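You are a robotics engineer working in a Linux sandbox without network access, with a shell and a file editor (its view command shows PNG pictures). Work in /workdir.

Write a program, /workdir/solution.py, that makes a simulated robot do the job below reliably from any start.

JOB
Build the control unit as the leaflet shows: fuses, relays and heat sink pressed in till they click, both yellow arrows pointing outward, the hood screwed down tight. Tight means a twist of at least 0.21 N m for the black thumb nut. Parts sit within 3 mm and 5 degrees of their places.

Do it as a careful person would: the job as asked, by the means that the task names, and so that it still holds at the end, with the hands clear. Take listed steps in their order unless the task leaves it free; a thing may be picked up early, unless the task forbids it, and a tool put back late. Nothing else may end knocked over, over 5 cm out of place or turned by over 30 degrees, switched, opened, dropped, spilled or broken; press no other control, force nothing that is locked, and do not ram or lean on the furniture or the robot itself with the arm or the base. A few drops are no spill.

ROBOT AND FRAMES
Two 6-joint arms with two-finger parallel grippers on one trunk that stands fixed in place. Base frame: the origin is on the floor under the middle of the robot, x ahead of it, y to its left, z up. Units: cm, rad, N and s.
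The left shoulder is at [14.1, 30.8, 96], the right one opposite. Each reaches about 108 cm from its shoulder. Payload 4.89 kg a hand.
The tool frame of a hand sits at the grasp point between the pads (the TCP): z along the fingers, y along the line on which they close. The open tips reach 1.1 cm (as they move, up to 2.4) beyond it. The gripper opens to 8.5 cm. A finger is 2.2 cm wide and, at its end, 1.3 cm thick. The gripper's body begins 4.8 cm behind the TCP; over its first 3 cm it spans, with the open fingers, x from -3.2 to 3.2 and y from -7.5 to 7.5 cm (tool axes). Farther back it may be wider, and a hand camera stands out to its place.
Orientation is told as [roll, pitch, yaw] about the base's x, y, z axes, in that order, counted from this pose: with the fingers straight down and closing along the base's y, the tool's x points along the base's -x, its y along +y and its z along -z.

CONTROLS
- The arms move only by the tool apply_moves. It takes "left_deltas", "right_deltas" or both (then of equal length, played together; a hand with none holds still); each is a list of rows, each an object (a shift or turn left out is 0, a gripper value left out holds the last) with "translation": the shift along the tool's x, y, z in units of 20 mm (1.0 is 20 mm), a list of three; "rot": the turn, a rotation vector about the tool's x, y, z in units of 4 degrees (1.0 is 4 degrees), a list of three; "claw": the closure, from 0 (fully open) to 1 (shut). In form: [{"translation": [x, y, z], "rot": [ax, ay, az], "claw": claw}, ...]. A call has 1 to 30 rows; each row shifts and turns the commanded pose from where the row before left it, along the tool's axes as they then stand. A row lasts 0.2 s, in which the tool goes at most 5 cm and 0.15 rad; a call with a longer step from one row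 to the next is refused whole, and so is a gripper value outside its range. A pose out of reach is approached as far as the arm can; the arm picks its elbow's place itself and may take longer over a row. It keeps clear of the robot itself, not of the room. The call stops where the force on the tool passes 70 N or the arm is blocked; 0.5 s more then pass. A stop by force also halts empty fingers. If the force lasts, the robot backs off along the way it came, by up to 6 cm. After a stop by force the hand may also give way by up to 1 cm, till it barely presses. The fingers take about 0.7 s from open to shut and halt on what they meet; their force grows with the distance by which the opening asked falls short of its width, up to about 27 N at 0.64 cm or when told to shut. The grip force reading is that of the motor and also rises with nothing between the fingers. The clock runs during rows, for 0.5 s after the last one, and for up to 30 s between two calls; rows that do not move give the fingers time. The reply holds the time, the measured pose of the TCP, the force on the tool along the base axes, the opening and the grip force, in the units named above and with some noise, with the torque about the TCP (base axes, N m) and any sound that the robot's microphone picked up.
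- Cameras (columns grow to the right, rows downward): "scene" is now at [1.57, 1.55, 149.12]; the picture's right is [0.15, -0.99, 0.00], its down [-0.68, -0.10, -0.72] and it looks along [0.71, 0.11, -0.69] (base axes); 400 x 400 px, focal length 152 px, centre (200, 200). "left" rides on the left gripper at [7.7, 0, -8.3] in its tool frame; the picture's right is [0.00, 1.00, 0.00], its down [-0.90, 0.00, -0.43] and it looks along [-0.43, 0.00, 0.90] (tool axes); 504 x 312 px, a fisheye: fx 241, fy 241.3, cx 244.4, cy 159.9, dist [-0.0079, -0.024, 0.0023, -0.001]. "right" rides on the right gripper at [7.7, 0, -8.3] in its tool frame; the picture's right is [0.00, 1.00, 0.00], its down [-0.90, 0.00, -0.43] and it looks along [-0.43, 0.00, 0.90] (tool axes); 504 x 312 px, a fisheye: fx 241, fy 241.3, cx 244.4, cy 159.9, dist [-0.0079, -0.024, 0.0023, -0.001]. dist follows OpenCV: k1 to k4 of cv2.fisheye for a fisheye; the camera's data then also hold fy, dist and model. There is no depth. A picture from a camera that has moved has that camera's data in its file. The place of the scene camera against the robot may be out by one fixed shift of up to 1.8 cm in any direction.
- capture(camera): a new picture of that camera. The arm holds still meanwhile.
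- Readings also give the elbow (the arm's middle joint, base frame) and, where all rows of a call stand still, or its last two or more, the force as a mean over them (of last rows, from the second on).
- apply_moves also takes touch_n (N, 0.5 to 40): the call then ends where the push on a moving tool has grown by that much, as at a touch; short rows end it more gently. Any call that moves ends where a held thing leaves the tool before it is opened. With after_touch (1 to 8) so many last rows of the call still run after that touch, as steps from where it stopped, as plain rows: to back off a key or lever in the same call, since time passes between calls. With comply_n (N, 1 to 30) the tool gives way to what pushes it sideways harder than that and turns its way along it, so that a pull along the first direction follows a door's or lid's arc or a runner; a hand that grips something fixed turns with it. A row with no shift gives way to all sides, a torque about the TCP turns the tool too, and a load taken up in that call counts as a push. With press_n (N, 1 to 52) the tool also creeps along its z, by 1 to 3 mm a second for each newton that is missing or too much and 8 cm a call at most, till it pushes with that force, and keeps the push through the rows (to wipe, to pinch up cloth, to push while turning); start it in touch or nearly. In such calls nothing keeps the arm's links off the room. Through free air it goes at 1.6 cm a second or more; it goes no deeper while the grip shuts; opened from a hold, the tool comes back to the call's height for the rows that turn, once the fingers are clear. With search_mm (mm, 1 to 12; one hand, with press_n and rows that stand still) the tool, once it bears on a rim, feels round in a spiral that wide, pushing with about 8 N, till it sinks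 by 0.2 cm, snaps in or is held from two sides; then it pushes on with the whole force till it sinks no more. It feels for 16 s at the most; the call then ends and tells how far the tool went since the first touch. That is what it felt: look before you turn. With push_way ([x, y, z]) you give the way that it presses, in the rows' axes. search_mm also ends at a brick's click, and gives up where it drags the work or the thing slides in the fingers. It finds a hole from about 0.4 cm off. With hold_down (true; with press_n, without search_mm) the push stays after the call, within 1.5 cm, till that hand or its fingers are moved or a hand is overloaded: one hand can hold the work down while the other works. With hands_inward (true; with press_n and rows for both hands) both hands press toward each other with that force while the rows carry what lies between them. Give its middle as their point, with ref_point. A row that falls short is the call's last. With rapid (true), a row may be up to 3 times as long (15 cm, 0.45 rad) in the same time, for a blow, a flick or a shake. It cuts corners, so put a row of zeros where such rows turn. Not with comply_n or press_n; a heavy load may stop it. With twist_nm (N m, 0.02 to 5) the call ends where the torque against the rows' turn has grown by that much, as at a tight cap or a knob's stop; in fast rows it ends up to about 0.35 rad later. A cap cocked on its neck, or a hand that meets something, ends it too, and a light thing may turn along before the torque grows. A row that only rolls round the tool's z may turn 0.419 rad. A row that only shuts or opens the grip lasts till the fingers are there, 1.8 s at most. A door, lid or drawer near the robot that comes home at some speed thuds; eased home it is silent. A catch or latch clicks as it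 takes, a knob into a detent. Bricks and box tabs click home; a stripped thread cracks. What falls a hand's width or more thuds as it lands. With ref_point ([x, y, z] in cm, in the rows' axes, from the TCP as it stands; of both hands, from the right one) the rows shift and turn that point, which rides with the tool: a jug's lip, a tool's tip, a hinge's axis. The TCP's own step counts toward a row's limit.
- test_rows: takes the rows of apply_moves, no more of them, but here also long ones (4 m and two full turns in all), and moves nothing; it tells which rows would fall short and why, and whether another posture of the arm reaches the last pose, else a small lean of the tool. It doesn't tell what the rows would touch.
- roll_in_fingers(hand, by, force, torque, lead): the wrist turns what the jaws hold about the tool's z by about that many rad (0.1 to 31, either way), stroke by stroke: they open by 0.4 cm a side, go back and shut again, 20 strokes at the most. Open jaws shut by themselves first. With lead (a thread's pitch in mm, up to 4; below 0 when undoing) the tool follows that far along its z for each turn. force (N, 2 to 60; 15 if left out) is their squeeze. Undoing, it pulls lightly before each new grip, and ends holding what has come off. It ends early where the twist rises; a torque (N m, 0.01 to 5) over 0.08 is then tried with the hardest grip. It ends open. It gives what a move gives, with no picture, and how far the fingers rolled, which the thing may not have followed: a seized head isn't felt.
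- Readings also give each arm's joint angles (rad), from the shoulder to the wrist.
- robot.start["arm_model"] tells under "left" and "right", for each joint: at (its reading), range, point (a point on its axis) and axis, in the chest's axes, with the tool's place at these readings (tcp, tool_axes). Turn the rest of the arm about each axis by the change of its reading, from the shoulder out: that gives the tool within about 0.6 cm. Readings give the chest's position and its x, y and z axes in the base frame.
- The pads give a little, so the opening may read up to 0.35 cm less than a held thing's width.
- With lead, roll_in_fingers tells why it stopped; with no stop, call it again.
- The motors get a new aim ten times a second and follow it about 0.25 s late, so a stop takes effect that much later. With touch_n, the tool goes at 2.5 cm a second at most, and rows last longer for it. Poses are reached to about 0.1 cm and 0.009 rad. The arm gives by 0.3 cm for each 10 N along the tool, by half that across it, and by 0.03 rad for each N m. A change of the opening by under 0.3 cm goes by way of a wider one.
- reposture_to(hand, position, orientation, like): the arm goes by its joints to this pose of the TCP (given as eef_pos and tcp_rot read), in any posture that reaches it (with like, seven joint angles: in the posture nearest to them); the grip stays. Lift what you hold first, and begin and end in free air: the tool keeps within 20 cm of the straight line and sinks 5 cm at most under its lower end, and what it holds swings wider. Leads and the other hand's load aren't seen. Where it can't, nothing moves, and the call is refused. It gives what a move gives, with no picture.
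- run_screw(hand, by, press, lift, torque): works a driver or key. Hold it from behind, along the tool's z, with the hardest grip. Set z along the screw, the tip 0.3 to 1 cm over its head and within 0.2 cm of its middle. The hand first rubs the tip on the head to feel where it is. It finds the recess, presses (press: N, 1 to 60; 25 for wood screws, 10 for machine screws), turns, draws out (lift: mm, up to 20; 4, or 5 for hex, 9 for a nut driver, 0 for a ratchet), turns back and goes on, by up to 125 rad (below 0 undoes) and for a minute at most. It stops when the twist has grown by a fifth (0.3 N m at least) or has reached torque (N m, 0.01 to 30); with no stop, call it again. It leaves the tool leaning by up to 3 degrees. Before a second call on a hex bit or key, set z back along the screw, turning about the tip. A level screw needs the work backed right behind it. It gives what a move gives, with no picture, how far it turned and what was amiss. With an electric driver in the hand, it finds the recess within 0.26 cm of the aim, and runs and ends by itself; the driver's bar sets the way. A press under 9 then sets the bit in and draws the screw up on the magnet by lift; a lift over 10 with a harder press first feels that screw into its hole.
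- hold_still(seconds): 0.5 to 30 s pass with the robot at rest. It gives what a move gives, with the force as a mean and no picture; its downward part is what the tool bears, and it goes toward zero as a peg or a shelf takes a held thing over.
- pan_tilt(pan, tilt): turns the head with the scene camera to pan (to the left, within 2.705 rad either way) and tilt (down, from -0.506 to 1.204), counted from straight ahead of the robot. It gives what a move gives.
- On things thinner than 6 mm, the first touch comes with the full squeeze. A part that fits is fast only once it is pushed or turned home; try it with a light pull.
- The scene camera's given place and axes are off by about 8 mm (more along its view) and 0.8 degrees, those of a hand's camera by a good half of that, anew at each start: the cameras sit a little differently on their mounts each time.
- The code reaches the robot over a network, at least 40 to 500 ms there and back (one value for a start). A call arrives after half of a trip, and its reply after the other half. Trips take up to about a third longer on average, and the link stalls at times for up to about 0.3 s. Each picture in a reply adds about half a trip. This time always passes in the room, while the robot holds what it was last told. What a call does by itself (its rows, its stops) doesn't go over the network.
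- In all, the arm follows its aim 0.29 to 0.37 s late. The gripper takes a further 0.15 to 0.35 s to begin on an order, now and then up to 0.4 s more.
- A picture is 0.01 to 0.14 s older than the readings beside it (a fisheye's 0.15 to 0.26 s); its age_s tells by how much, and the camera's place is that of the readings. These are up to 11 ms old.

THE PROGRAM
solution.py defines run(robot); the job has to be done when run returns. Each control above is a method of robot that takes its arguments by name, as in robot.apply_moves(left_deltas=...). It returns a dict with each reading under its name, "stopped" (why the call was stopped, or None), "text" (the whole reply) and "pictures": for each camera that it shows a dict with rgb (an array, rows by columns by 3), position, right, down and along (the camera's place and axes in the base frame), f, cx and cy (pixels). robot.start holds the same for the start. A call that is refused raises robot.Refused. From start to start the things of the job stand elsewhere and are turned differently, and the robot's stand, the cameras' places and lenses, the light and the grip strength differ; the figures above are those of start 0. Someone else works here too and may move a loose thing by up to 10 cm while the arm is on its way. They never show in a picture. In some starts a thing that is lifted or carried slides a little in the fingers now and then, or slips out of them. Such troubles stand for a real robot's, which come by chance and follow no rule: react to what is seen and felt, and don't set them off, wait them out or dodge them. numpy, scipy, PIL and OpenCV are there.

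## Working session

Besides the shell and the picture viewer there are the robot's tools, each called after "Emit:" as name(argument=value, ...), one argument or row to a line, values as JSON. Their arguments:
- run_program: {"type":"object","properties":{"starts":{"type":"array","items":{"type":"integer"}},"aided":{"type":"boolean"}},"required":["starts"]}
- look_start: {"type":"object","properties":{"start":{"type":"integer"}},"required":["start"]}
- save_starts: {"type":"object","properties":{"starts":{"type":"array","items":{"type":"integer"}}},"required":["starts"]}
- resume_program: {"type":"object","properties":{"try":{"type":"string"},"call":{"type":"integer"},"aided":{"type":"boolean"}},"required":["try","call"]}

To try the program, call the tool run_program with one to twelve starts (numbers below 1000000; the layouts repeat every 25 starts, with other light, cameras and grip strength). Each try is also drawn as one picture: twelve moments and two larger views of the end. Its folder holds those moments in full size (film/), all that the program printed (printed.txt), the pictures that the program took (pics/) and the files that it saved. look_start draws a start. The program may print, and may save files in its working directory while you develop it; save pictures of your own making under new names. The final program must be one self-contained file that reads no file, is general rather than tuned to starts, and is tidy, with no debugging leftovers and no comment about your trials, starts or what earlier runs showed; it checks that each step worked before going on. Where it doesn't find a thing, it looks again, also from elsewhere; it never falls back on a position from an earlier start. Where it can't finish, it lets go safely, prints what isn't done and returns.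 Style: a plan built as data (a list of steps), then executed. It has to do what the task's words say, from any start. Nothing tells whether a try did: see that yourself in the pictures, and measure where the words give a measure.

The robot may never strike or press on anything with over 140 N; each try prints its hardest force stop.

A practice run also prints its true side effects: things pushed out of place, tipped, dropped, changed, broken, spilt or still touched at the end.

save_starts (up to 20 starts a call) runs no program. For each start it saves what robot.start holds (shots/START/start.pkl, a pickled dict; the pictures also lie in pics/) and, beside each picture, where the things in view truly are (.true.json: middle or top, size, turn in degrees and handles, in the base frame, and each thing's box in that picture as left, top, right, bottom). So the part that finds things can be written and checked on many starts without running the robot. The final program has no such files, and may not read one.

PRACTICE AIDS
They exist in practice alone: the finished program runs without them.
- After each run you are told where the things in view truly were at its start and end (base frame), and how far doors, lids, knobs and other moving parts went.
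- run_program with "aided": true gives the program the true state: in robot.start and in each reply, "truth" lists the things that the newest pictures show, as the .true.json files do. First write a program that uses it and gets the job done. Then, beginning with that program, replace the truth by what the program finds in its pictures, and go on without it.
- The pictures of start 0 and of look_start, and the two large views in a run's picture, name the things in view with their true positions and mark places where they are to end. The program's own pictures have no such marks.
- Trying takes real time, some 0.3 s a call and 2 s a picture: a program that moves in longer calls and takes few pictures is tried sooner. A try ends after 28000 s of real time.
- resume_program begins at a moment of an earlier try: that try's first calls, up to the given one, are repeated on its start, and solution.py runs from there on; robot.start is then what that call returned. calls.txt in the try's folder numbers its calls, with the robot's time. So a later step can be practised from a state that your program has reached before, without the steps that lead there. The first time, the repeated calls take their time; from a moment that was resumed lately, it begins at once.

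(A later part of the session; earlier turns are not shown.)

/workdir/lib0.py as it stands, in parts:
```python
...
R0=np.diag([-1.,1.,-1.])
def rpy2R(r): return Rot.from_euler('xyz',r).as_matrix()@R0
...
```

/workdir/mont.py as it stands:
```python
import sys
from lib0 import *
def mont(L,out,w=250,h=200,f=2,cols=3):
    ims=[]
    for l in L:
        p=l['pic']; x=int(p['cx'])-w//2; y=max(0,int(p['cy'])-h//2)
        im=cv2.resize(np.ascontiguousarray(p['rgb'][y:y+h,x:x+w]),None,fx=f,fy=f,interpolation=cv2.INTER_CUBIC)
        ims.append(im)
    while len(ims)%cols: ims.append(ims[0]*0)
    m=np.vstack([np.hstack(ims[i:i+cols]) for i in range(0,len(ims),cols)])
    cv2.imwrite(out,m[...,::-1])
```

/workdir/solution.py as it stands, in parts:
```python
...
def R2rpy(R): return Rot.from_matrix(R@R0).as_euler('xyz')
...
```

View /tmp/a.png

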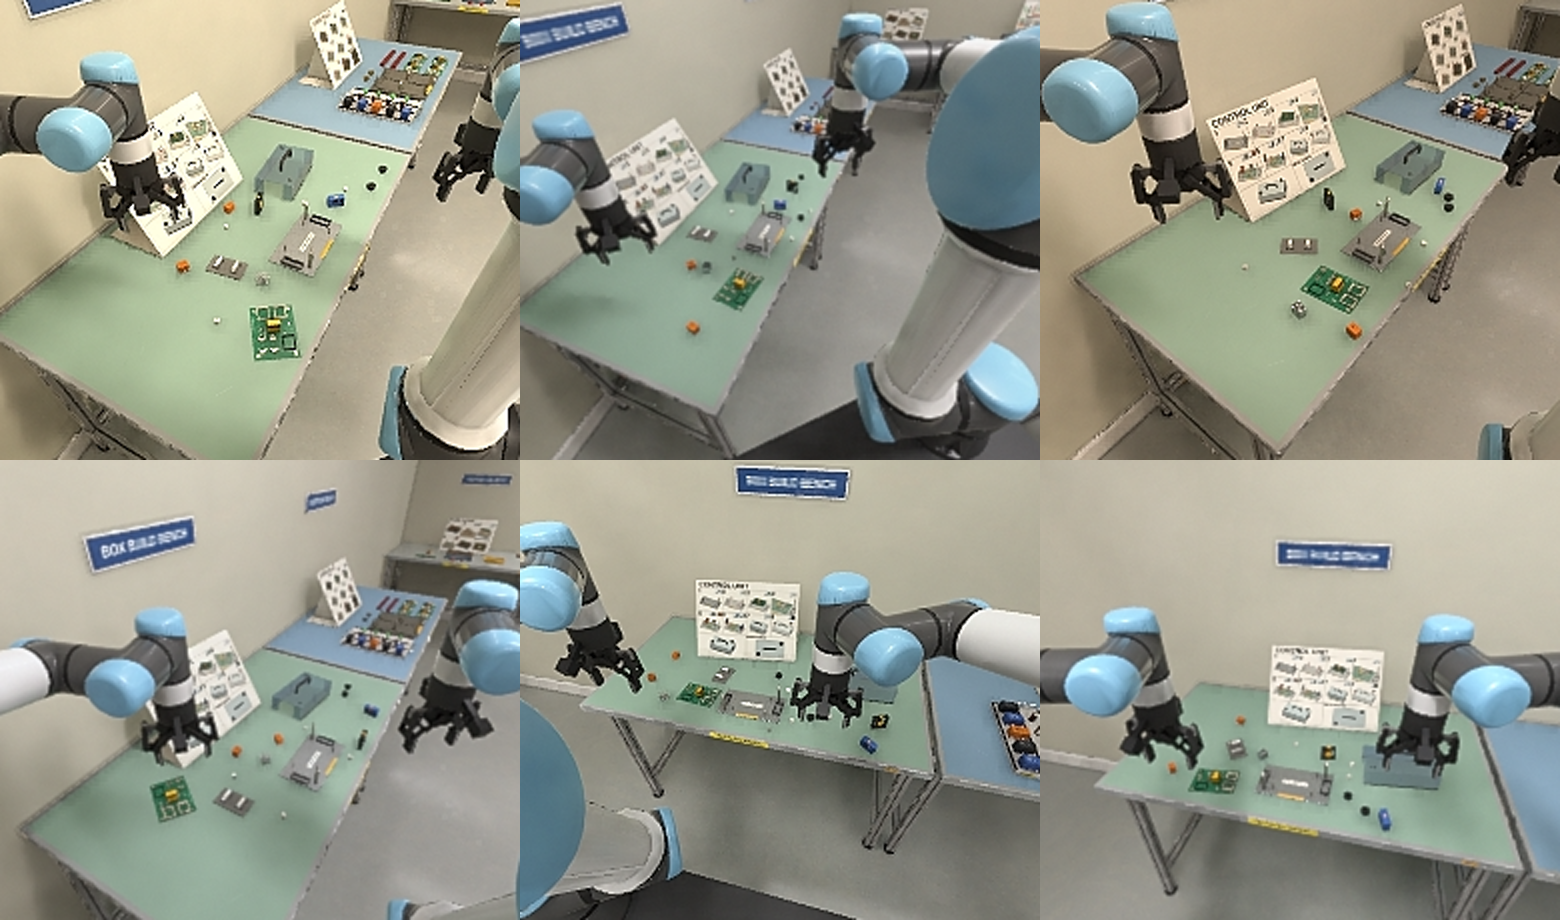

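```bash
cd /workdir; cat > lib1.py <<'E'
exec(open('lib0.py').read().split('class Arm')[0]) if False else None
E
python3 - <<'E'
s=open('/workdir/lib0.py').read().split('class Arm')[0]
s+='''
CAMP=np.array([7.7,0,-8.3]); CAMZ=np.array([-0.431,0,0.9024])
def rotv(v): return Rot.from_rotvec(v).as_matrix()
def orient(yaw,lean=(0,0)):
    return rotv([lean[1],-lean[0],0])@rotv([0,0,yaw])@R0
def split(R):
    z=R[:,2]; a=np.arccos(np.clip(-z[2],-1,1)); h=np.hypot(z[0],z[1])
    lean=z[:2]*(a/h if h>1e-9 else 1)
    M=rotv([lean[1],-lean[0],0]).T@R@R0
    return np.arctan2(M[1,0],M[0,0]),lean
def wrap(a): return (a+np.pi)%(2*np.pi)-np.pi
class Arm:
    def __init__(s,robot):
        s.r=robot; s.last=robot.start; s.log=[]
    def pose(s,h): return np.array(s.last[h+'_eef_pos'],float),rpy2R(s.last[h+'_tcp_rot'])
    def azim(s,h,p):
        b=np.array([6,42 if h=='left' else -42]); d=p[:2]-b
        return np.arctan2(d[1],d[0])+(1 if h=='left' else -1)*np.arcsin(13.3/np.linalg.norm(d))
    def rows(s,h,p,R,step=4.,ang=0.13,claw=None):
        p0,Ra=s.pose(h); p=np.asarray(p,float)
        y0,l0=split(Ra); y1,l1=split(R)
        a0=s.azim(h,p0); a1=s.azim(h,p)
        y0=a0+wrap(y0-a0); y1=a1+wrap(y1-a1)
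        n=max(1,int(np.ceil(max(np.linalg.norm(p-p0)/step,np.hypot(y1-y0,np.linalg.norm(l1-l0))/ang))))
        out=[];Ri=Ra
        for i in range(n):
            f=(i+1)/n
            Rn=orient(y0+(y1-y0)*f,l0+(l1-l0)*f)
            row={'translation':list(map(float,Ri.T@(p-p0)/n/2)),'rot':list(map(float,np.degrees(Rot.from_matrix(Ri.T@Rn).as_rotvec())/4))}
            if claw is not None: row['claw']=claw
            out.append(row); Ri=Rn
        return out
    def play(s,h,rows,**kw):
        for i in range(0,len(rows),30):
            s.last=s.r.apply_moves(**{h+'_deltas':rows[i:i+30]},**kw)
            if s.last['stopped']: print('stopped',s.last['stopped']); break
        for k,v in s.last.items():
            if 'reach' in k: print(k,v)
        return s.last
    def go(s,h,p,R,step=4.,ang=0.13,claw=None,rest=0,**kw):
        return s.play(h,s.rows(h,p,R,step,ang,claw)+[{}]*rest,**kw)
    def grip(s,h,w):
        return s.play(h,[{'claw':float(np.clip(1-w/8.5,0,1))},{},{}])
    def cap(s,h,tag=''):
        r=s.r.capture(camera=h)
        p=r['pictures'][h]
        s.log.append(dict(tag=tag,hand=h,pic=p,truth=r.get('truth'),last={k:v for k,v in s.last.items() if k!='pictures'}))
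        return p
    def save(s): pickle.dump(s.log,open('log.pkl','wb'))
def view(P,dist,yaw,pitch):
    R=rpy2R([0,np.radians(pitch),np.radians(yaw)])
    return np.asarray(P)-R@CAMZ*dist-R@CAMP,R
'''
open('/workdir/lib1.py','w').write(s)
E
(cat lib1.py; cat <<'E'
def run(robot):
    a=Arm(robot)
    h='left'
    def show(tag):
        p=a.cap(h,'test'); l=a.last
        print(tag,l['clock'],l[h+'_eef_pos'],l[h+'_tcp_rot'],p['position'],p['along'],p['right'],l[h+'_joint angles'],l[h+'_wrist_force'],l[h+'_gripper_width'],l[h+'_finger_force'])
    a.go('right',[60,-45,102],R0)
    a.go(h,[74,21,88],R0); show('go')
    for i in range(3):
        a.last=robot.hold_still(seconds=0.5); show('hold')
    for i in range(2):
        a.play(h,[{}]); show('zero')
    for i in range(5):
        a.play(h,[{'translation':[0.01,0,0]}]); show('+0.02')
    for i in range(5):
        a.play(h,[{'translation':[0,-0.01,0.01]}]); show('yz0.02')
    for i in range(3):
        a.play(h,[{'rot':[0,0,0.05]}]); show('rot.0035')
    a.play(h,[{'translation':[1,0,0]},{},{}]); show('+2')
    a.play(h,[{'translation':[-1,0,0]},{},{}]); show('-2')
    a.play(h,[{'translation':[-1,0,0]},{},{}]); show('-2')
    a.play(h,[{'translation':[1,0,0]},{},{}]); show('+2')
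    for w in (6,4,3,2,1.2,0,8.5):
        a.grip(h,w); show('grip%g'%w); a.log[-1]['tag']='grip'
    def shots(h,P,d,tag,vs):
        for yaw,pitch in vs:
            p,R=view(P,d,yaw,pitch)
            p0,_=a.pose(h)
            if np.linalg.norm(p0[:2]-p[:2])>9 and min(p0[2],p[2])<86:
                a.go(h,[p0[0],p0[1],max(p0[2],86)],a.pose(h)[1])
                a.go(h,[p[0],p[1],max(p[2],86)],R)
            a.go(h,p,R,rest=3); a.cap(h,tag)
    V=[(0,0),(0,-25),(80,0),(150,15),(-80,0),(-150,15)]
    shots('left',[70.1,45,74.5],16,'board',[(0,25),(0,-25),(90,0),(160,20),(-90,0),(-90,-25)])
    shots('left',[85.3,39.5,75],15,'fuse',V)
    shots('left',[73.4,58.8,75],15,'sink',[(0,25)]+V[1:5])
    shots('left',[79.4,52.3,75],15,'relay',[(0,25)]+V[1:5])
    shots('left',[63,24.9,75],14,'spacer',[(0,25),(0,-25)])
    shots('left',[86,12.5,77],16,'fan',[(-20,0),(-34,-25),(56,-15),(146,15),(-124,-5),(-170,25)])
    shots('left',[75.1,-5.6,75],14,'nut',[(-30,10),(-30,-30)])
    a.go('left',[70,0,95],R0)
    a.go('left',[60,55,102],R0)
    shots('right',[71.5,-23.3,76],16,'inlet',[(0,25),(47,-25),(137,-15),(-43,-25),(-133,-15)])
    shots('right',[88.1,-19.8,78],25,'hood',[(17,0),(17,-25),(107,-20),(-73,-20),(-130,-10),(160,0)])
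    a.go('right',[70,-20,102],R0)
    a.save()
E
) > solution.py
```

```text
(no output)
```

Emit:
run_program(
  starts=[6],
  aided=true,
)

```text
start 6: the program ran to its end; ended at 344 s after 174 calls; force stops 0; side effects: none; picture: runs/006_start6/film.png
truly, at the start (base frame, cm): control board middle [70.1, 45.0, 75.4], turned 93.0 degrees; white spacer middle [63.0, 24.9, 74.6], turned 130.0 degrees; white spacer middle [63.2, 12.1, 74.6], turned 164.0 degrees; cooling fan middle [86.0, 12.5, 76.5], turned -124.0 degrees; mains inlet middle [71.5, -23.3, 75.6], turned 47.0 degrees; clear hood middle [88.1, -19.8, 78.7], turned 107.0 degrees; cartridge fuse middle [83.0, 40.2, 75.3], turned -108.0 degrees; cartridge fuse middle [87.6, 38.7, 75.3], turned -108.0 degrees; plug-in relay middle [79.4, 52.3, 75.2], turned 2.0 degrees; plug-in relay middle [85.5, 20.4, 75.2], turned -142.0 degrees; heat sink middle [73.4, 58.8, 75.2], turned -34.0 degrees; black thumb nut middle [97.0, 12.3, 74.9], turned -90.0 degrees; black thumb nut middle [75.1, -5.6, 74.9], turned -147.0 degrees; steel chassis middle [74.7, 21.0, 77.9], turned -90.0 degrees
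truly, at the end (base frame, cm): control board middle [70.1, 45.0, 75.4], turned 93.0 degrees; white spacer middle [90.7, 49.4, 74.6], turned 24.0 degrees; white spacer middle [63.0, 24.9, 74.6], turned 130.0 degrees; white spacer middle [63.2, 12.1, 74.6], turned 164.0 degrees; white spacer middle [94.3, 27.0, 74.6], turned -108.0 degrees; cooling fan middle [86.0, 12.5, 76.5], turned -124.0 degrees; mains inlet middle [71.5, -23.3, 75.6], turned 47.0 degrees; clear hood middle [88.1, -19.8, 78.7], turned 107.0 degrees; cartridge fuse middle [83.0, 40.2, 75.3], turned -108.0 degrees; cartridge fuse middle [87.6, 38.7, 75.3], turned -108.0 degrees; plug-in relay middle [79.4, 52.3, 75.2], turned 2.0 degrees; plug-in relay middle [87.4, 21.0, 75.2], turned -157.0 degrees; heat sink middle [73.4, 58.8, 75.2], turned -34.0 degrees; black thumb nut middle [97.0, 12.3, 74.9], turned -90.0 degrees; black thumb nut middle [75.1, -5.6, 74.9], turned -147.0 degrees; fuse rest middle [85.2, 39.5, 74.6], turned -108.0 degrees
 -0.009] [66.26 21.04 96.14] [ 0.4304 -0.0037 -0.9027] [ 8.2e-03  1.0e+00 -2.0e-04] [0.11, 0.632, 0.0, 1.422, 2.054, 1.571, 0.101] [0.8, 0.3, 0.1] 8.53 0.1
+2 45.7 [71.93, 20.86, 87.91] [0.0, 0.0, -0.009] [64.3  20.93 96.17] [ 0.4302 -0.004  -0.9027] [ 7.9e-03  1.0e+00 -6.0e-04] [0.115, 0.592, 0.0, 1.489, 2.082, 1.571, 0.106] [0.9, -0.3, -1.7] 8.53 0.1
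-2 48.1 [73.89, 20.93, 87.81] [0.0, 0.0, -0.009] [66.27 21.01 96.1 ] [ 0.4302 -0.0035 -0.9027] [ 0.008  1.    -0.   ] [0.112, 0.632, 0.0, 1.422, 2.056, 1.571, 0.103] [-0.2, 0.1, -0.7] 8.53 0.1
-2 50.5 [75.89, 20.89, 87.95] [0.0, 0.0, -0.009] [68.24 20.99 96.22] [ 0.4302 -0.0036 -0.9027] [ 0.0082  1.     -0.    ] [0.108, 0.672, 0.0, 1.349, 2.021, 1.571, 0.099] [-0.3, -0.5, -0.8] 8.53 0.0
+2 53.0 [73.88, 20.9, 87.89] [0.0, 0.0, -0.009] [66.26 20.99 96.17] [ 0.4303 -0.0036 -0.9026] [ 8.1e-03  1.0e+00 -1.0e-04] [0.112, 0.632, 0.0, 1.422, 2.054, 1.571, 0.103] [0.0, -0.1, -0.5] 8.53 0.2
grip6 56.1 [73.89, 20.89, 87.88] [0.0, 0.0, -0.009] [66.26 20.99 96.17] [ 0.4304 -0.0036 -0.9026] [ 8.1e-03  1.0e+00 -1.0e-04] [0.112, 0.632, 0.0, 1.422, 2.054, 1.571, 0.103] [0.0, 0.2, 0.8] 6.04 0.1
grip4 58.9 [73.89, 20.89, 87.88] [0.0, 0.0, -0.009] [66.26 20.99 96.16] [ 0.4303 -0.0036 -0.9026] [ 8.2e-03  1.0e+00 -1.0e-04] [0.112, 0.632, 0.0, 1.422, 2.054, 1.571, 0.103] [-0.4, 0.2, -0.1] 4.01 0.1
grip3 61.7 [73.89, 20.89, 87.88] [0.0, 0.0, -0.009] [66.26 20.99 96.16] [ 0.4303 -0.0036 -0.9026] [ 8.1e-03  1.0e+00 -1.0e-04] [0.112, 0.632, 0.0, 1.422, 2.054, 1.571, 0.103] [0.3, 0.1, -0.2] 3.04 0.0
grip2 64.5 [73.89, 20.89, 87.88] [0.0, 0.0, -0.009] [66.26 20.99 96.17] [ 0.4304 -0.0036 -0.9026] [ 8.1e-03  1.0e+00 -1.0e-04] [0.112, 0.632, 0.0, 1.422, 2.054, 1.571, 0.103] [-0.2, 0.3, -0.3] 2.04 0.1
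grip1.2 67.3 [73.89, 20.89, 87.88] [0.0, 0.0, -0.009] [66.26 20.99 96.17] [ 0.4303 -0.0036 -0.9026] [ 8.1e-03  1.0e+00 -1.0e-04] [0.112, 0.632, 0.0, 1.422, 2.054, 1.571, 0.103] [0.9, -0.2, 0.3] 1.24 0.1
grip0 70.1 [73.89, 20.89, 87.88] [0.0, 0.0, -0.009] [66.26 20.99 96.16] [ 0.4303 -0.0036 -0.9026] [ 8.1e-03  1.0e+00 -1.0e-04] [0.112, 0.632, 0.0, 1.422, 2.054, 1.571, 0.103] [0.3, 0.6, -0.1] 0.0 27.2
grip8.5 73.5 [73.89, 20.89, 87.88] [0.0, 0.0, -0.009] [66.26 20.99 96.16] [ 0.4304 -0.0036 -0.9026] [ 8.1e-03  1.0e+00 -1.0e-04] [0.112, 0.632, 0.0, 1.422, 2.054, 1.571, 0.103] [0.2, -0.2, 0.2] 8.5 0.1
right hand out of reach, approached as far as the arm can row 7 (row 7: joint 3 at its end (1 is at the shoulder); short by 0.9 cm and 0.122 rad)
```

```bash
cd /workdir; cut -c1-200 runs/006_start6/printed.txt | head -24; python3 -c "
from mont import *
L=pickle.load(open('runs/006_start6/log.pkl','rb'))
mont([l for l in L if l['tag']=='fuse'][:6],'/tmp/a.png',170,140,3,3)
mont([l for l in L if l['tag'] in ('sink','relay','spacer')],'/tmp/b.png',76,76,5,4)
mont([l for l in L if l['tag'] in ('fan','inlet','nut')][:13],'/tmp/c.png',124,110,3,4)
mont([l for l in L if l['tag']=='hood'],'/tmp/d.png',260,230,2,3)
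"
```

```text
go 6.4 [73.78, 21.02, 88.12] [0.002, 0.004, 0.0] [66.15 21.07 96.43] [ 0.4301 -0.     -0.9028] [-4.e-04  1.e+00 -1.e-04] [0.11, 0.628, 0.0, 1.421, 2.046, 1.573, 0.11] [0.5, 0.8, 0.5] 8.53 0.0
hold 8.6 [73.78, 21.06, 88.15] [0.0, 0.0, 0.0] [66.15 21.08 96.44] [ 0.4302 -0.     -0.9027] [-4.e-04  1.e+00 -2.e-04] [0.11, 0.625, 0.0, 1.424, 2.051, 1.571, 0.11] [-0.8, -0.2, 0.0] 8.53 0.2
hold 10.8 [73.78, 21.06, 88.15] [0.0, 0.0, 0.0] [66.15 21.08 96.44] [ 0.4302 -0.     -0.9027] [-4.e-04  1.e+00 -2.e-04] [0.11, 0.625, 0.0, 1.424, 2.051, 1.571, 0.11] [0.6, 0.8, 0.2] 8.53 0.1
hold 13.1 [73.78, 21.06, 88.15] [0.0, 0.0, 0.0] [66.15 21.08 96.44] [ 0.4302 -0.     -0.9027] [-4.e-04  1.e+00 -2.e-04] [0.11, 0.625, 0.0, 1.424, 2.051, 1.571, 0.11] [-0.5, -0.2, 0.7] 8.53 0.1
zero 15.1 [73.78, 21.06, 88.15] [0.0, 0.0, 0.0] [66.15 21.08 96.44] [ 0.4302 -0.     -0.9027] [-4.e-04  1.e+00 -2.e-04] [0.11, 0.625, 0.0, 1.424, 2.051, 1.571, 0.11] [0.2, 0.8, -1.0] 8.53 0.1
zero 17.1 [73.78, 21.06, 88.15] [0.0, 0.0, 0.0] [66.15 21.08 96.44] [ 0.4302 -0.     -0.9027] [-4.e-04  1.e+00 -2.e-04] [0.11, 0.625, 0.0, 1.424, 2.051, 1.571, 0.11] [-0.3, -0.8, 0.7] 8.53 0.1
+0.02 19.1 [73.88, 21.08, 88.16] [0.0, 0.0, 0.0] [66.27 21.09 96.45] [ 4.302e-01 -1.000e-04 -9.028e-01] [-3.e-04  1.e+00 -3.e-04] [0.11, 0.628, 0.0, 1.421, 2.049, 1.571, 0.11] [1.1, 0.8, -0.3] 8.53 0.
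+0.02 21.1 [73.88, 21.08, 88.17] [0.0, 0.0, 0.0] [66.27 21.09 96.45] [ 4.302e-01 -1.000e-04 -9.028e-01] [-3.e-04  1.e+00 -3.e-04] [0.11, 0.628, 0.0, 1.421, 2.049, 1.571, 0.11] [0.4, -0.3, 0.7] 8.53 0.
+0.02 23.0 [73.88, 21.08, 88.05] [0.0, 0.0, 0.0] [66.25 21.12 96.34] [ 0.4301  0.     -0.9028] [-5.e-04  1.e+00 -2.e-04] [0.11, 0.628, 0.0, 1.422, 2.051, 1.571, 0.11] [0.3, 0.3, 1.2] 8.53 0.0
+0.02 25.0 [73.88, 21.08, 88.06] [0.0, 0.0, 0.0] [66.26 21.12 96.34] [ 0.4301  0.     -0.9028] [-5.e-04  1.e+00 -2.e-04] [0.11, 0.628, 0.0, 1.422, 2.051, 1.571, 0.11] [0.6, -0.9, 0.0] 8.53 0.1
+0.02 27.0 [73.89, 21.08, 87.95] [0.0, 0.0, 0.0] [66.26 21.08 96.22] [ 0.4303 -0.     -0.9027] [-4.e-04  1.e+00 -2.e-04] [0.11, 0.63, 0.0, 1.424, 2.053, 1.571, 0.11] [0.3, 0.4, 0.3] 8.53 0.1
yz0.02 29.2 [73.89, 21.08, 87.96] [0.0, 0.0, 0.0] [66.25 21.08 96.22] [ 0.4303 -0.     -0.9027] [-4.e-04  1.e+00 -2.e-04] [0.11, 0.63, 0.0, 1.424, 2.053, 1.571, 0.11] [-0.1, 0.2, 0.2] 8.53 0.0
yz0.02 31.2 [73.91, 20.98, 87.98] [0.0, 0.0, 0.0] [66.26 21.   96.25] [ 4.303e-01  1.000e-04 -9.027e-01] [-6.e-04  1.e+00 -1.e-04] [0.11, 0.63, 0.0, 1.422, 2.053, 1.571, 0.11] [1.4, -0.7, -0.4] 8.53 0
yz0.02 33.2 [73.91, 20.98, 87.98] [0.0, 0.0, 0.0] [66.26 21.   96.25] [ 4.303e-01  1.000e-04 -9.027e-01] [-6.e-04  1.e+00 -1.e-04] [0.11, 0.63, 0.0, 1.422, 2.053, 1.571, 0.11] [0.7, -0.2, -1.0] 8.53 0
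yz0.02 35.2 [73.9, 20.97, 87.86] [0.0, 0.0, 0.0] [66.27 20.98 96.14] [ 0.4301 -0.     -0.9028] [-3.e-04  1.e+00 -2.e-04] [0.11, 0.632, 0.0, 1.422, 2.054, 1.571, 0.11] [0.1, 0.2, -0.7] 8.53 0.1
yz0.02 37.2 [73.9, 20.98, 87.86] [0.0, 0.0, 0.0] [66.27 20.98 96.14] [ 0.4301 -0.     -0.9028] [-3.e-04  1.e+00 -2.e-04] [0.11, 0.632, 0.0, 1.422, 2.054, 1.571, 0.11] [-1.0, 0.1, -0.1] 8.53 0.1
rot.0035 39.2 [73.9, 20.97, 87.86] [0.0, 0.0, 0.0] [66.27 20.97 96.14] [ 4.301e-01 -1.000e-04 -9.028e-01] [-3.e-04  1.e+00 -2.e-04] [0.11, 0.632, 0.0, 1.422, 2.054, 1.571, 0.11] [-0.9, 0.0, -0.5] 8.53
rot.0035 41.2 [73.9, 20.97, 87.86] [0.0, 0.0, -0.009] [66.26 21.04 96.14] [ 0.4303 -0.0037 -0.9027] [ 8.2e-03  1.0e+00 -2.0e-04] [0.11, 0.632, 0.0, 1.422, 2.054, 1.571, 0.101] [0.4, 0.4, -0.3] 8.53 0.
rot.0035 43.2 [73.9, 20.97, 87.86] [0.0, 0.0, -0.009] [66.26 21.04 96.14] [ 0.4304 -0.0037 -0.9027] [ 8.2e-03  1.0e+00 -2.0e-04] [0.11, 0.632, 0.0, 1.422, 2.054, 1.571, 0.101] [0.8, 0.3, 0.1] 8.53 0.1
+2 45.7 [71.93, 20.86, 87.91] [0.0, 0.0, -0.009] [64.3  20.93 96.17] [ 0.4302 -0.004  -0.9027] [ 7.9e-03  1.0e+00 -6.0e-04] [0.115, 0.592, 0.0, 1.489, 2.082, 1.571, 0.106] [0.9, -0.3, -1.7] 8.53 0.1
-2 48.1 [73.89, 20.93, 87.81] [0.0, 0.0, -0.009] [66.27 21.01 96.1 ] [ 0.4302 -0.0035 -0.9027] [ 0.008  1.    -0.   ] [0.112, 0.632, 0.0, 1.422, 2.056, 1.571, 0.103] [-0.2, 0.1, -0.7] 8.53 0.1
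-2 50.5 [75.89, 20.89, 87.95] [0.0, 0.0, -0.009] [68.24 20.99 96.22] [ 0.4302 -0.0036 -0.9027] [ 0.0082  1.     -0.    ] [0.108, 0.672, 0.0, 1.349, 2.021, 1.571, 0.099] [-0.3, -0.5, -0.8] 8.53 0.0
+2 53.0 [73.88, 20.9, 87.89] [0.0, 0.0, -0.009] [66.26 20.99 96.17] [ 0.4303 -0.0036 -0.9026] [ 8.1e-03  1.0e+00 -1.0e-04] [0.112, 0.632, 0.0, 1.422, 2.054, 1.571, 0.103] [0.0, -0.1, -0.5] 8.53 0.2
grip6 56.1 [73.89, 20.89, 87.88] [0.0, 0.0, -0.009] [66.26 20.99 96.17] [ 0.4304 -0.0036 -0.9026] [ 8.1e-03  1.0e+00 -1.0e-04] [0.112, 0.632, 0.0, 1.422, 2.054, 1.571, 0.103] [0.0, 0.2, 0.8] 6.04 0.1
```

View /tmp/a.png

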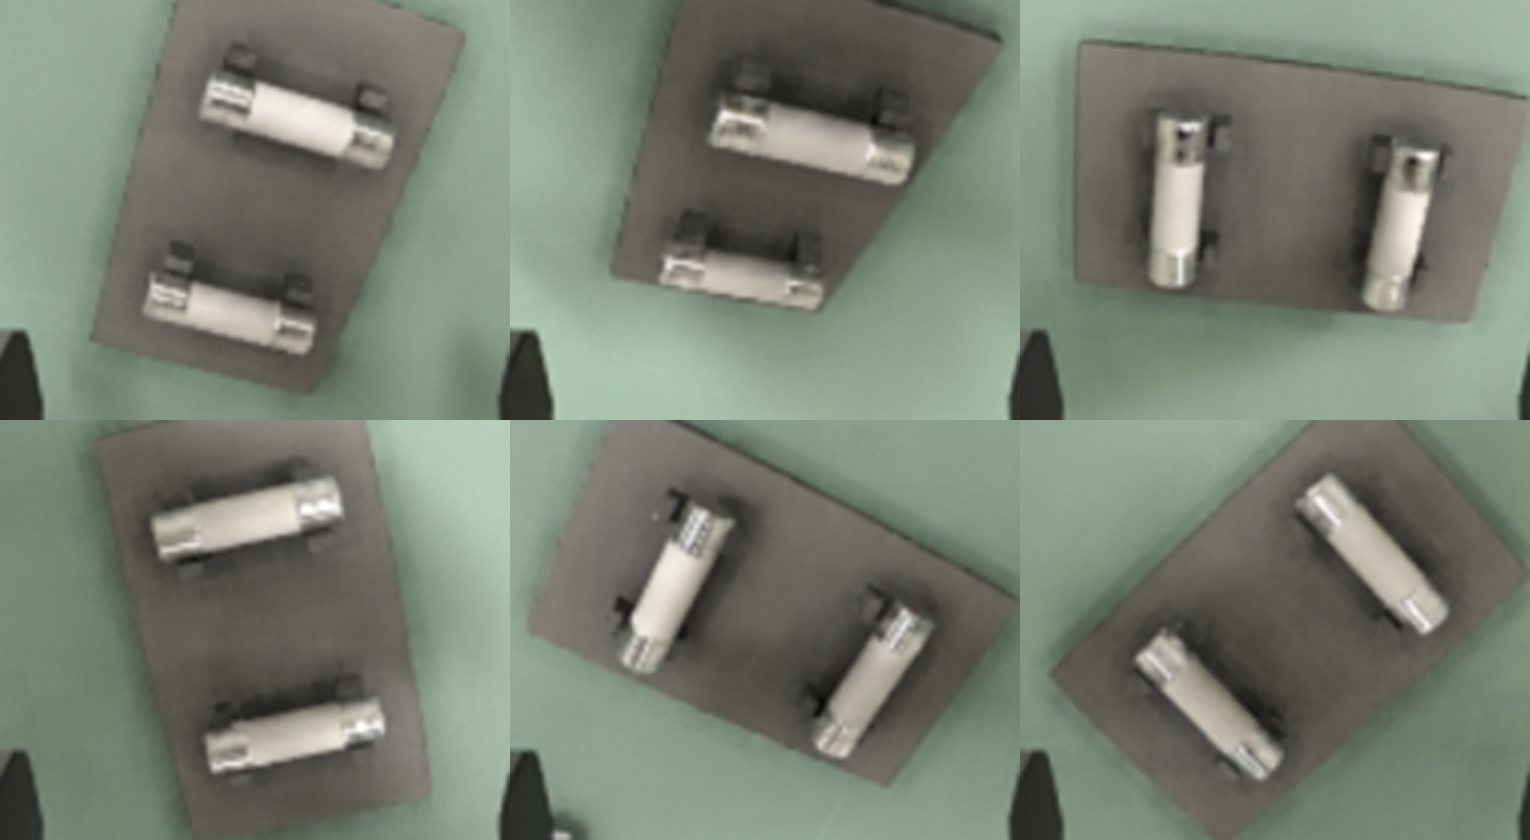

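View /tmp/b.png

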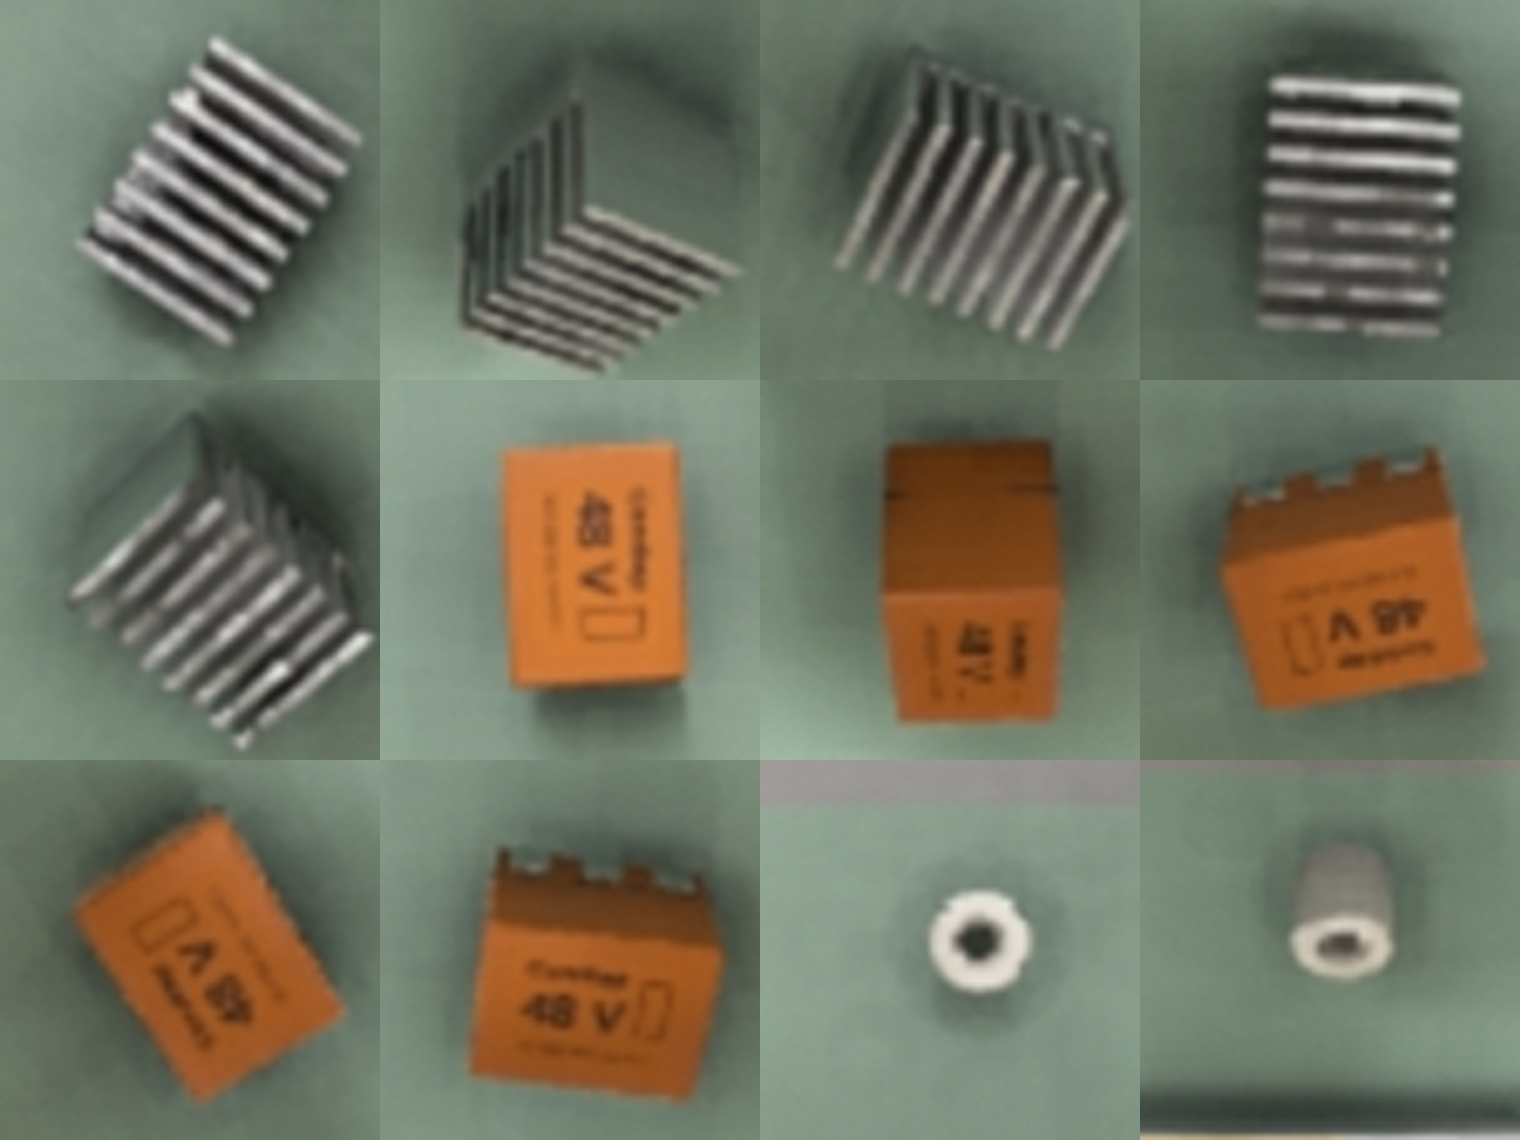

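View /tmp/c.png

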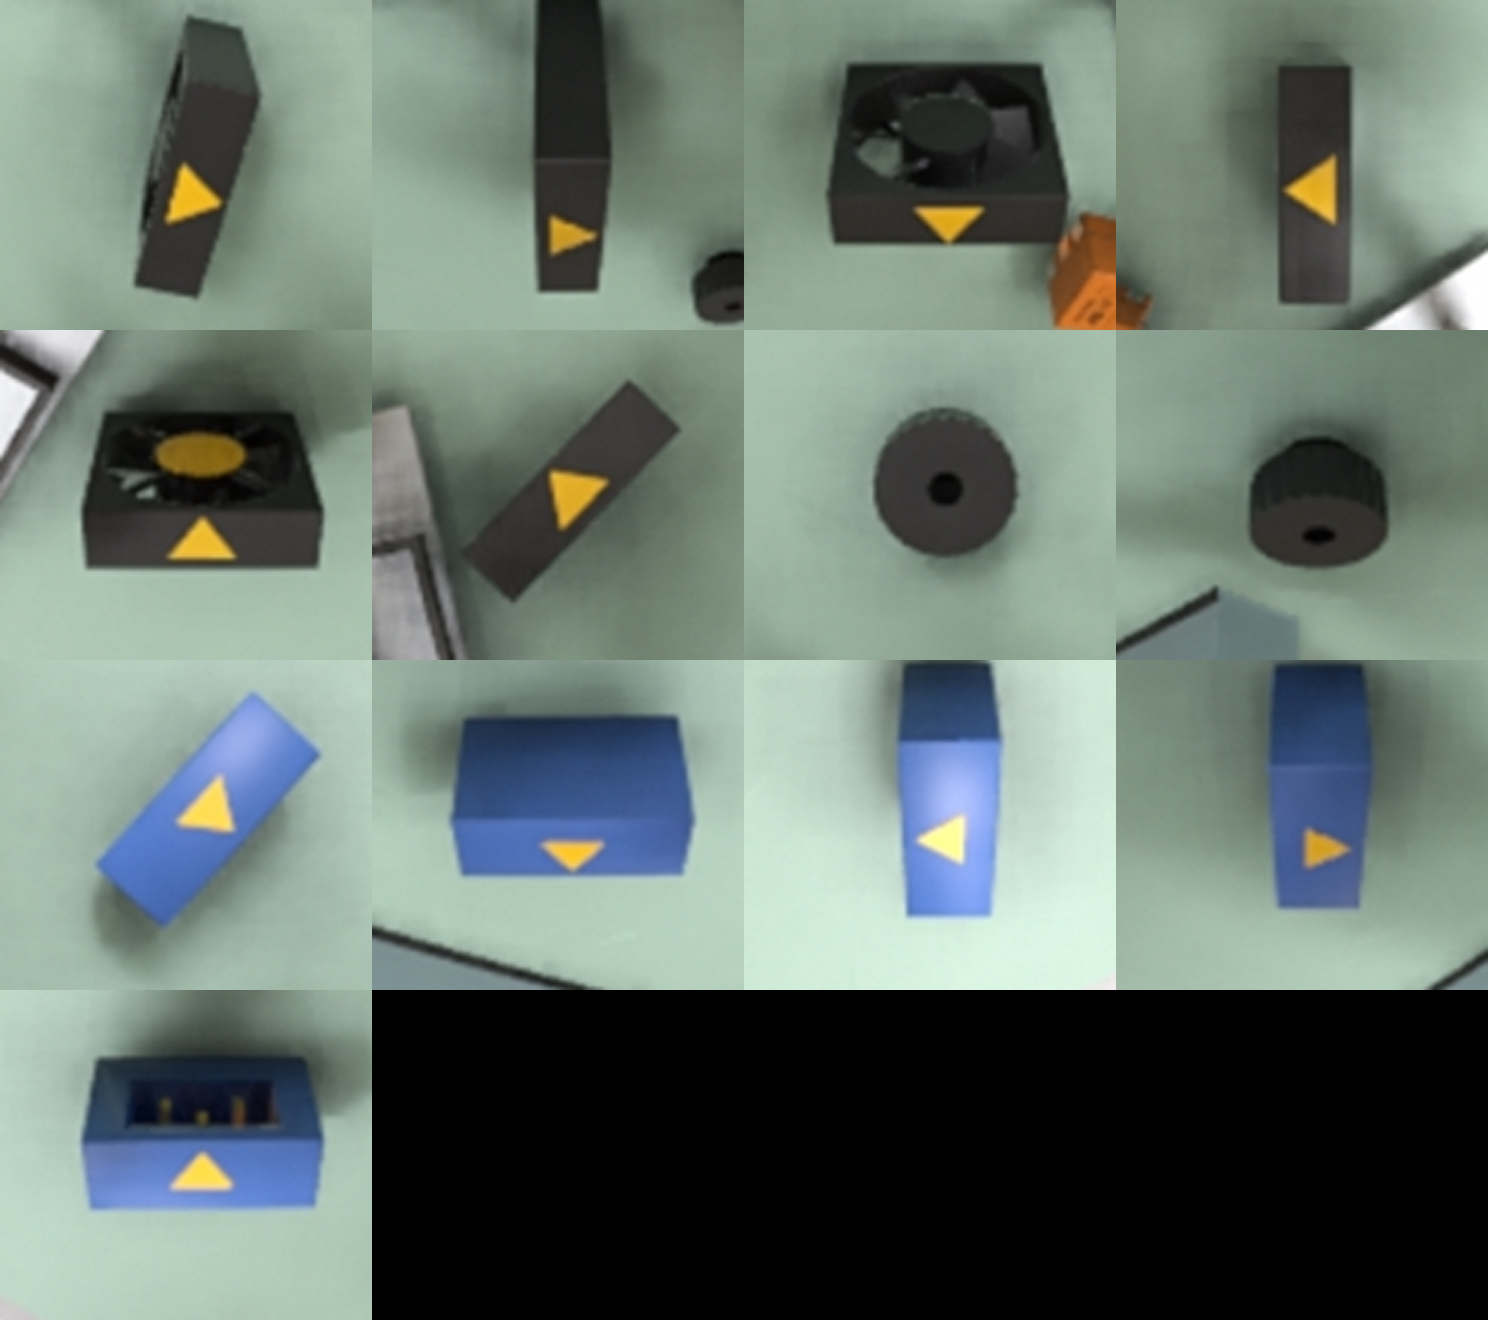

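View /tmp/d.png

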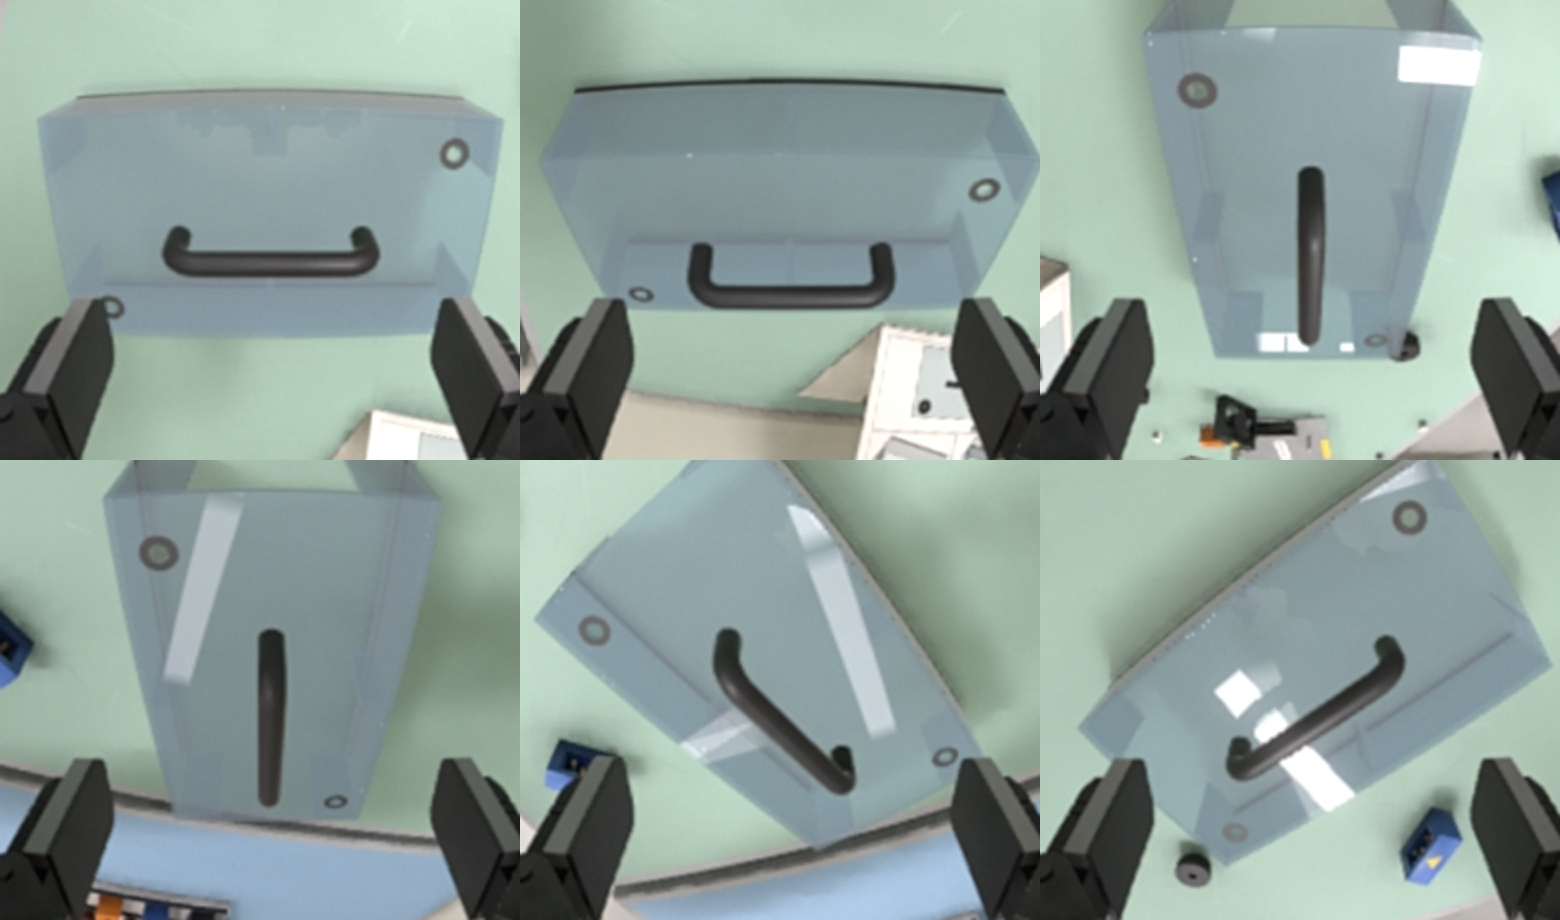

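```bash
cd /workdir; (cat lib1.py; cat <<'E'
def run(robot):
    a=Arm(robot)
    h='left'
    D=[]
    rng=np.random.default_rng(0)
    a.go(h,[74,21,88],orient(0.5),rest=2)
    c=np.array([74,21,88.]); Rc=orient(0.5)
    def mv(d,tag,n=1,rest=0,rot=(0,0,0)):
        nonlocal c,Rc
        d=np.array(d,float)
        a.play(h,[{'translation':list(Rc.T@d/2/n),'rot':list(np.degrees(rot)/4/n)}]*n+[{}]*rest); c=c+d; Rc=Rc@rotv(rot)
        l=a.last
        D.append((tag,c.copy(),R2rpy(Rc),np.array(l[h+'_eef_pos']),np.array(l[h+'_tcp_rot']),np.array(l[h+'_joint angles'])))
    mv([0,0,0],'init')
    for ax in range(3):
        for i in range(14): mv(np.eye(3)[ax]*0.025,'ax%d'%ax)
        for i in range(8): mv(-np.eye(3)[ax]*0.025,'ax-%d'%ax)
    for i in range(25):
        mv(rng.normal(0,0.5,3),'rand',rest=i%2*3)
    for i in range(8):
        d=rng.normal(0,4,3); d[2]=abs(d[2]); mv(d,'big',4,2); mv(-d,'back',4,2); mv([0.001,0,0],'tiny'); mv([-0.001,0,0],'tiny')
    for i in range(10): mv([0,0,0],'rz',rot=(0,0,0.002))
    for i in range(10): mv([0,0,0],'rx',rot=(0.002,0,0))
    pickle.dump(D,open('D.pkl','wb'))
E
) > solution.py
```

```text
(no output)
```

Emit:
run_program(
  starts=[1],
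)

```text
start 1: the program ran to its end; ended at 156 s after 145 calls; force stops 0; side effects: none; picture: runs/007_start1/film.png
truly, at the start (base frame, cm): control board middle [71.5, 42.7, 75.4], turned -162.0 degrees; white spacer middle [63.2, 19.8, 74.6], turned -39.0 degrees; white spacer middle [85.5, 38.9, 74.6], turned 48.0 degrees; white spacer middle [68.9, -5.2, 74.6], turned -135.0 degrees; white spacer middle [89.0, 28.2, 74.6], turned -63.0 degrees; cooling fan middle [90.5, 10.6, 76.5], turned -164.0 degrees; mains inlet middle [85.7, -2.9, 75.6], turned -20.0 degrees; clear hood middle [103.7, -11.1, 78.7], turned 60.0 degrees; cartridge fuse middle [92.5, 38.0, 75.3], turned -81.0 degrees; cartridge fuse middle [97.2, 38.7, 75.3], turned -81.0 degrees; plug-in relay middle [99.3, 45.5, 75.2], turned -116.0 degrees; plug-in relay middle [80.9, 52.9, 75.2], turned 141.0 degrees; heat sink middle [91.8, 47.2, 75.2], turned -4.0 degrees; black thumb nut middle [71.6, -0.6, 74.9], turned 11.0 degrees; black thumb nut middle [76.7, -9.7, 74.9], turned -107.0 degrees; steel chassis middle [74.7, 21.0, 77.9], turned -90.0 degrees
truly, at the end (base frame, cm): control board middle [71.5, 42.7, 75.4], turned -162.0 degrees; white spacer middle [63.2, 19.8, 74.6], turned -39.0 degrees; white spacer middle [85.5, 38.9, 74.6], turned 48.0 degrees; white spacer middle [68.9, -5.2, 74.6], turned -135.0 degrees; white spacer middle [89.0, 28.2, 74.6], turned -63.0 degrees; cooling fan middle [90.5, 10.6, 76.5], turned -164.0 degrees; mains inlet middle [85.7, -2.9, 75.6], turned -20.0 degrees; clear hood middle [103.7, -11.1, 78.7], turned 60.0 degrees; cartridge fuse middle [92.5, 38.0, 75.3], turned -81.0 degrees; cartridge fuse middle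 [97.2, 38.7, 75.3], turned -81.0 degrees; plug-in relay middle [99.3, 45.5, 75.2], turned -116.0 degrees; plug-in relay middle [80.9, 52.9, 75.2], turned 141.0 degrees; heat sink middle [91.8, 47.2, 75.2], turned -4.0 degrees; black thumb nut middle [71.6, -0.6, 74.9], turned 11.0 degrees; black thumb nut middle [76.7, -9.7, 74.9], turned -107.0 degrees; steel chassis middle [74.7, 21.0, 77.9], turned -90.0 degrees
```

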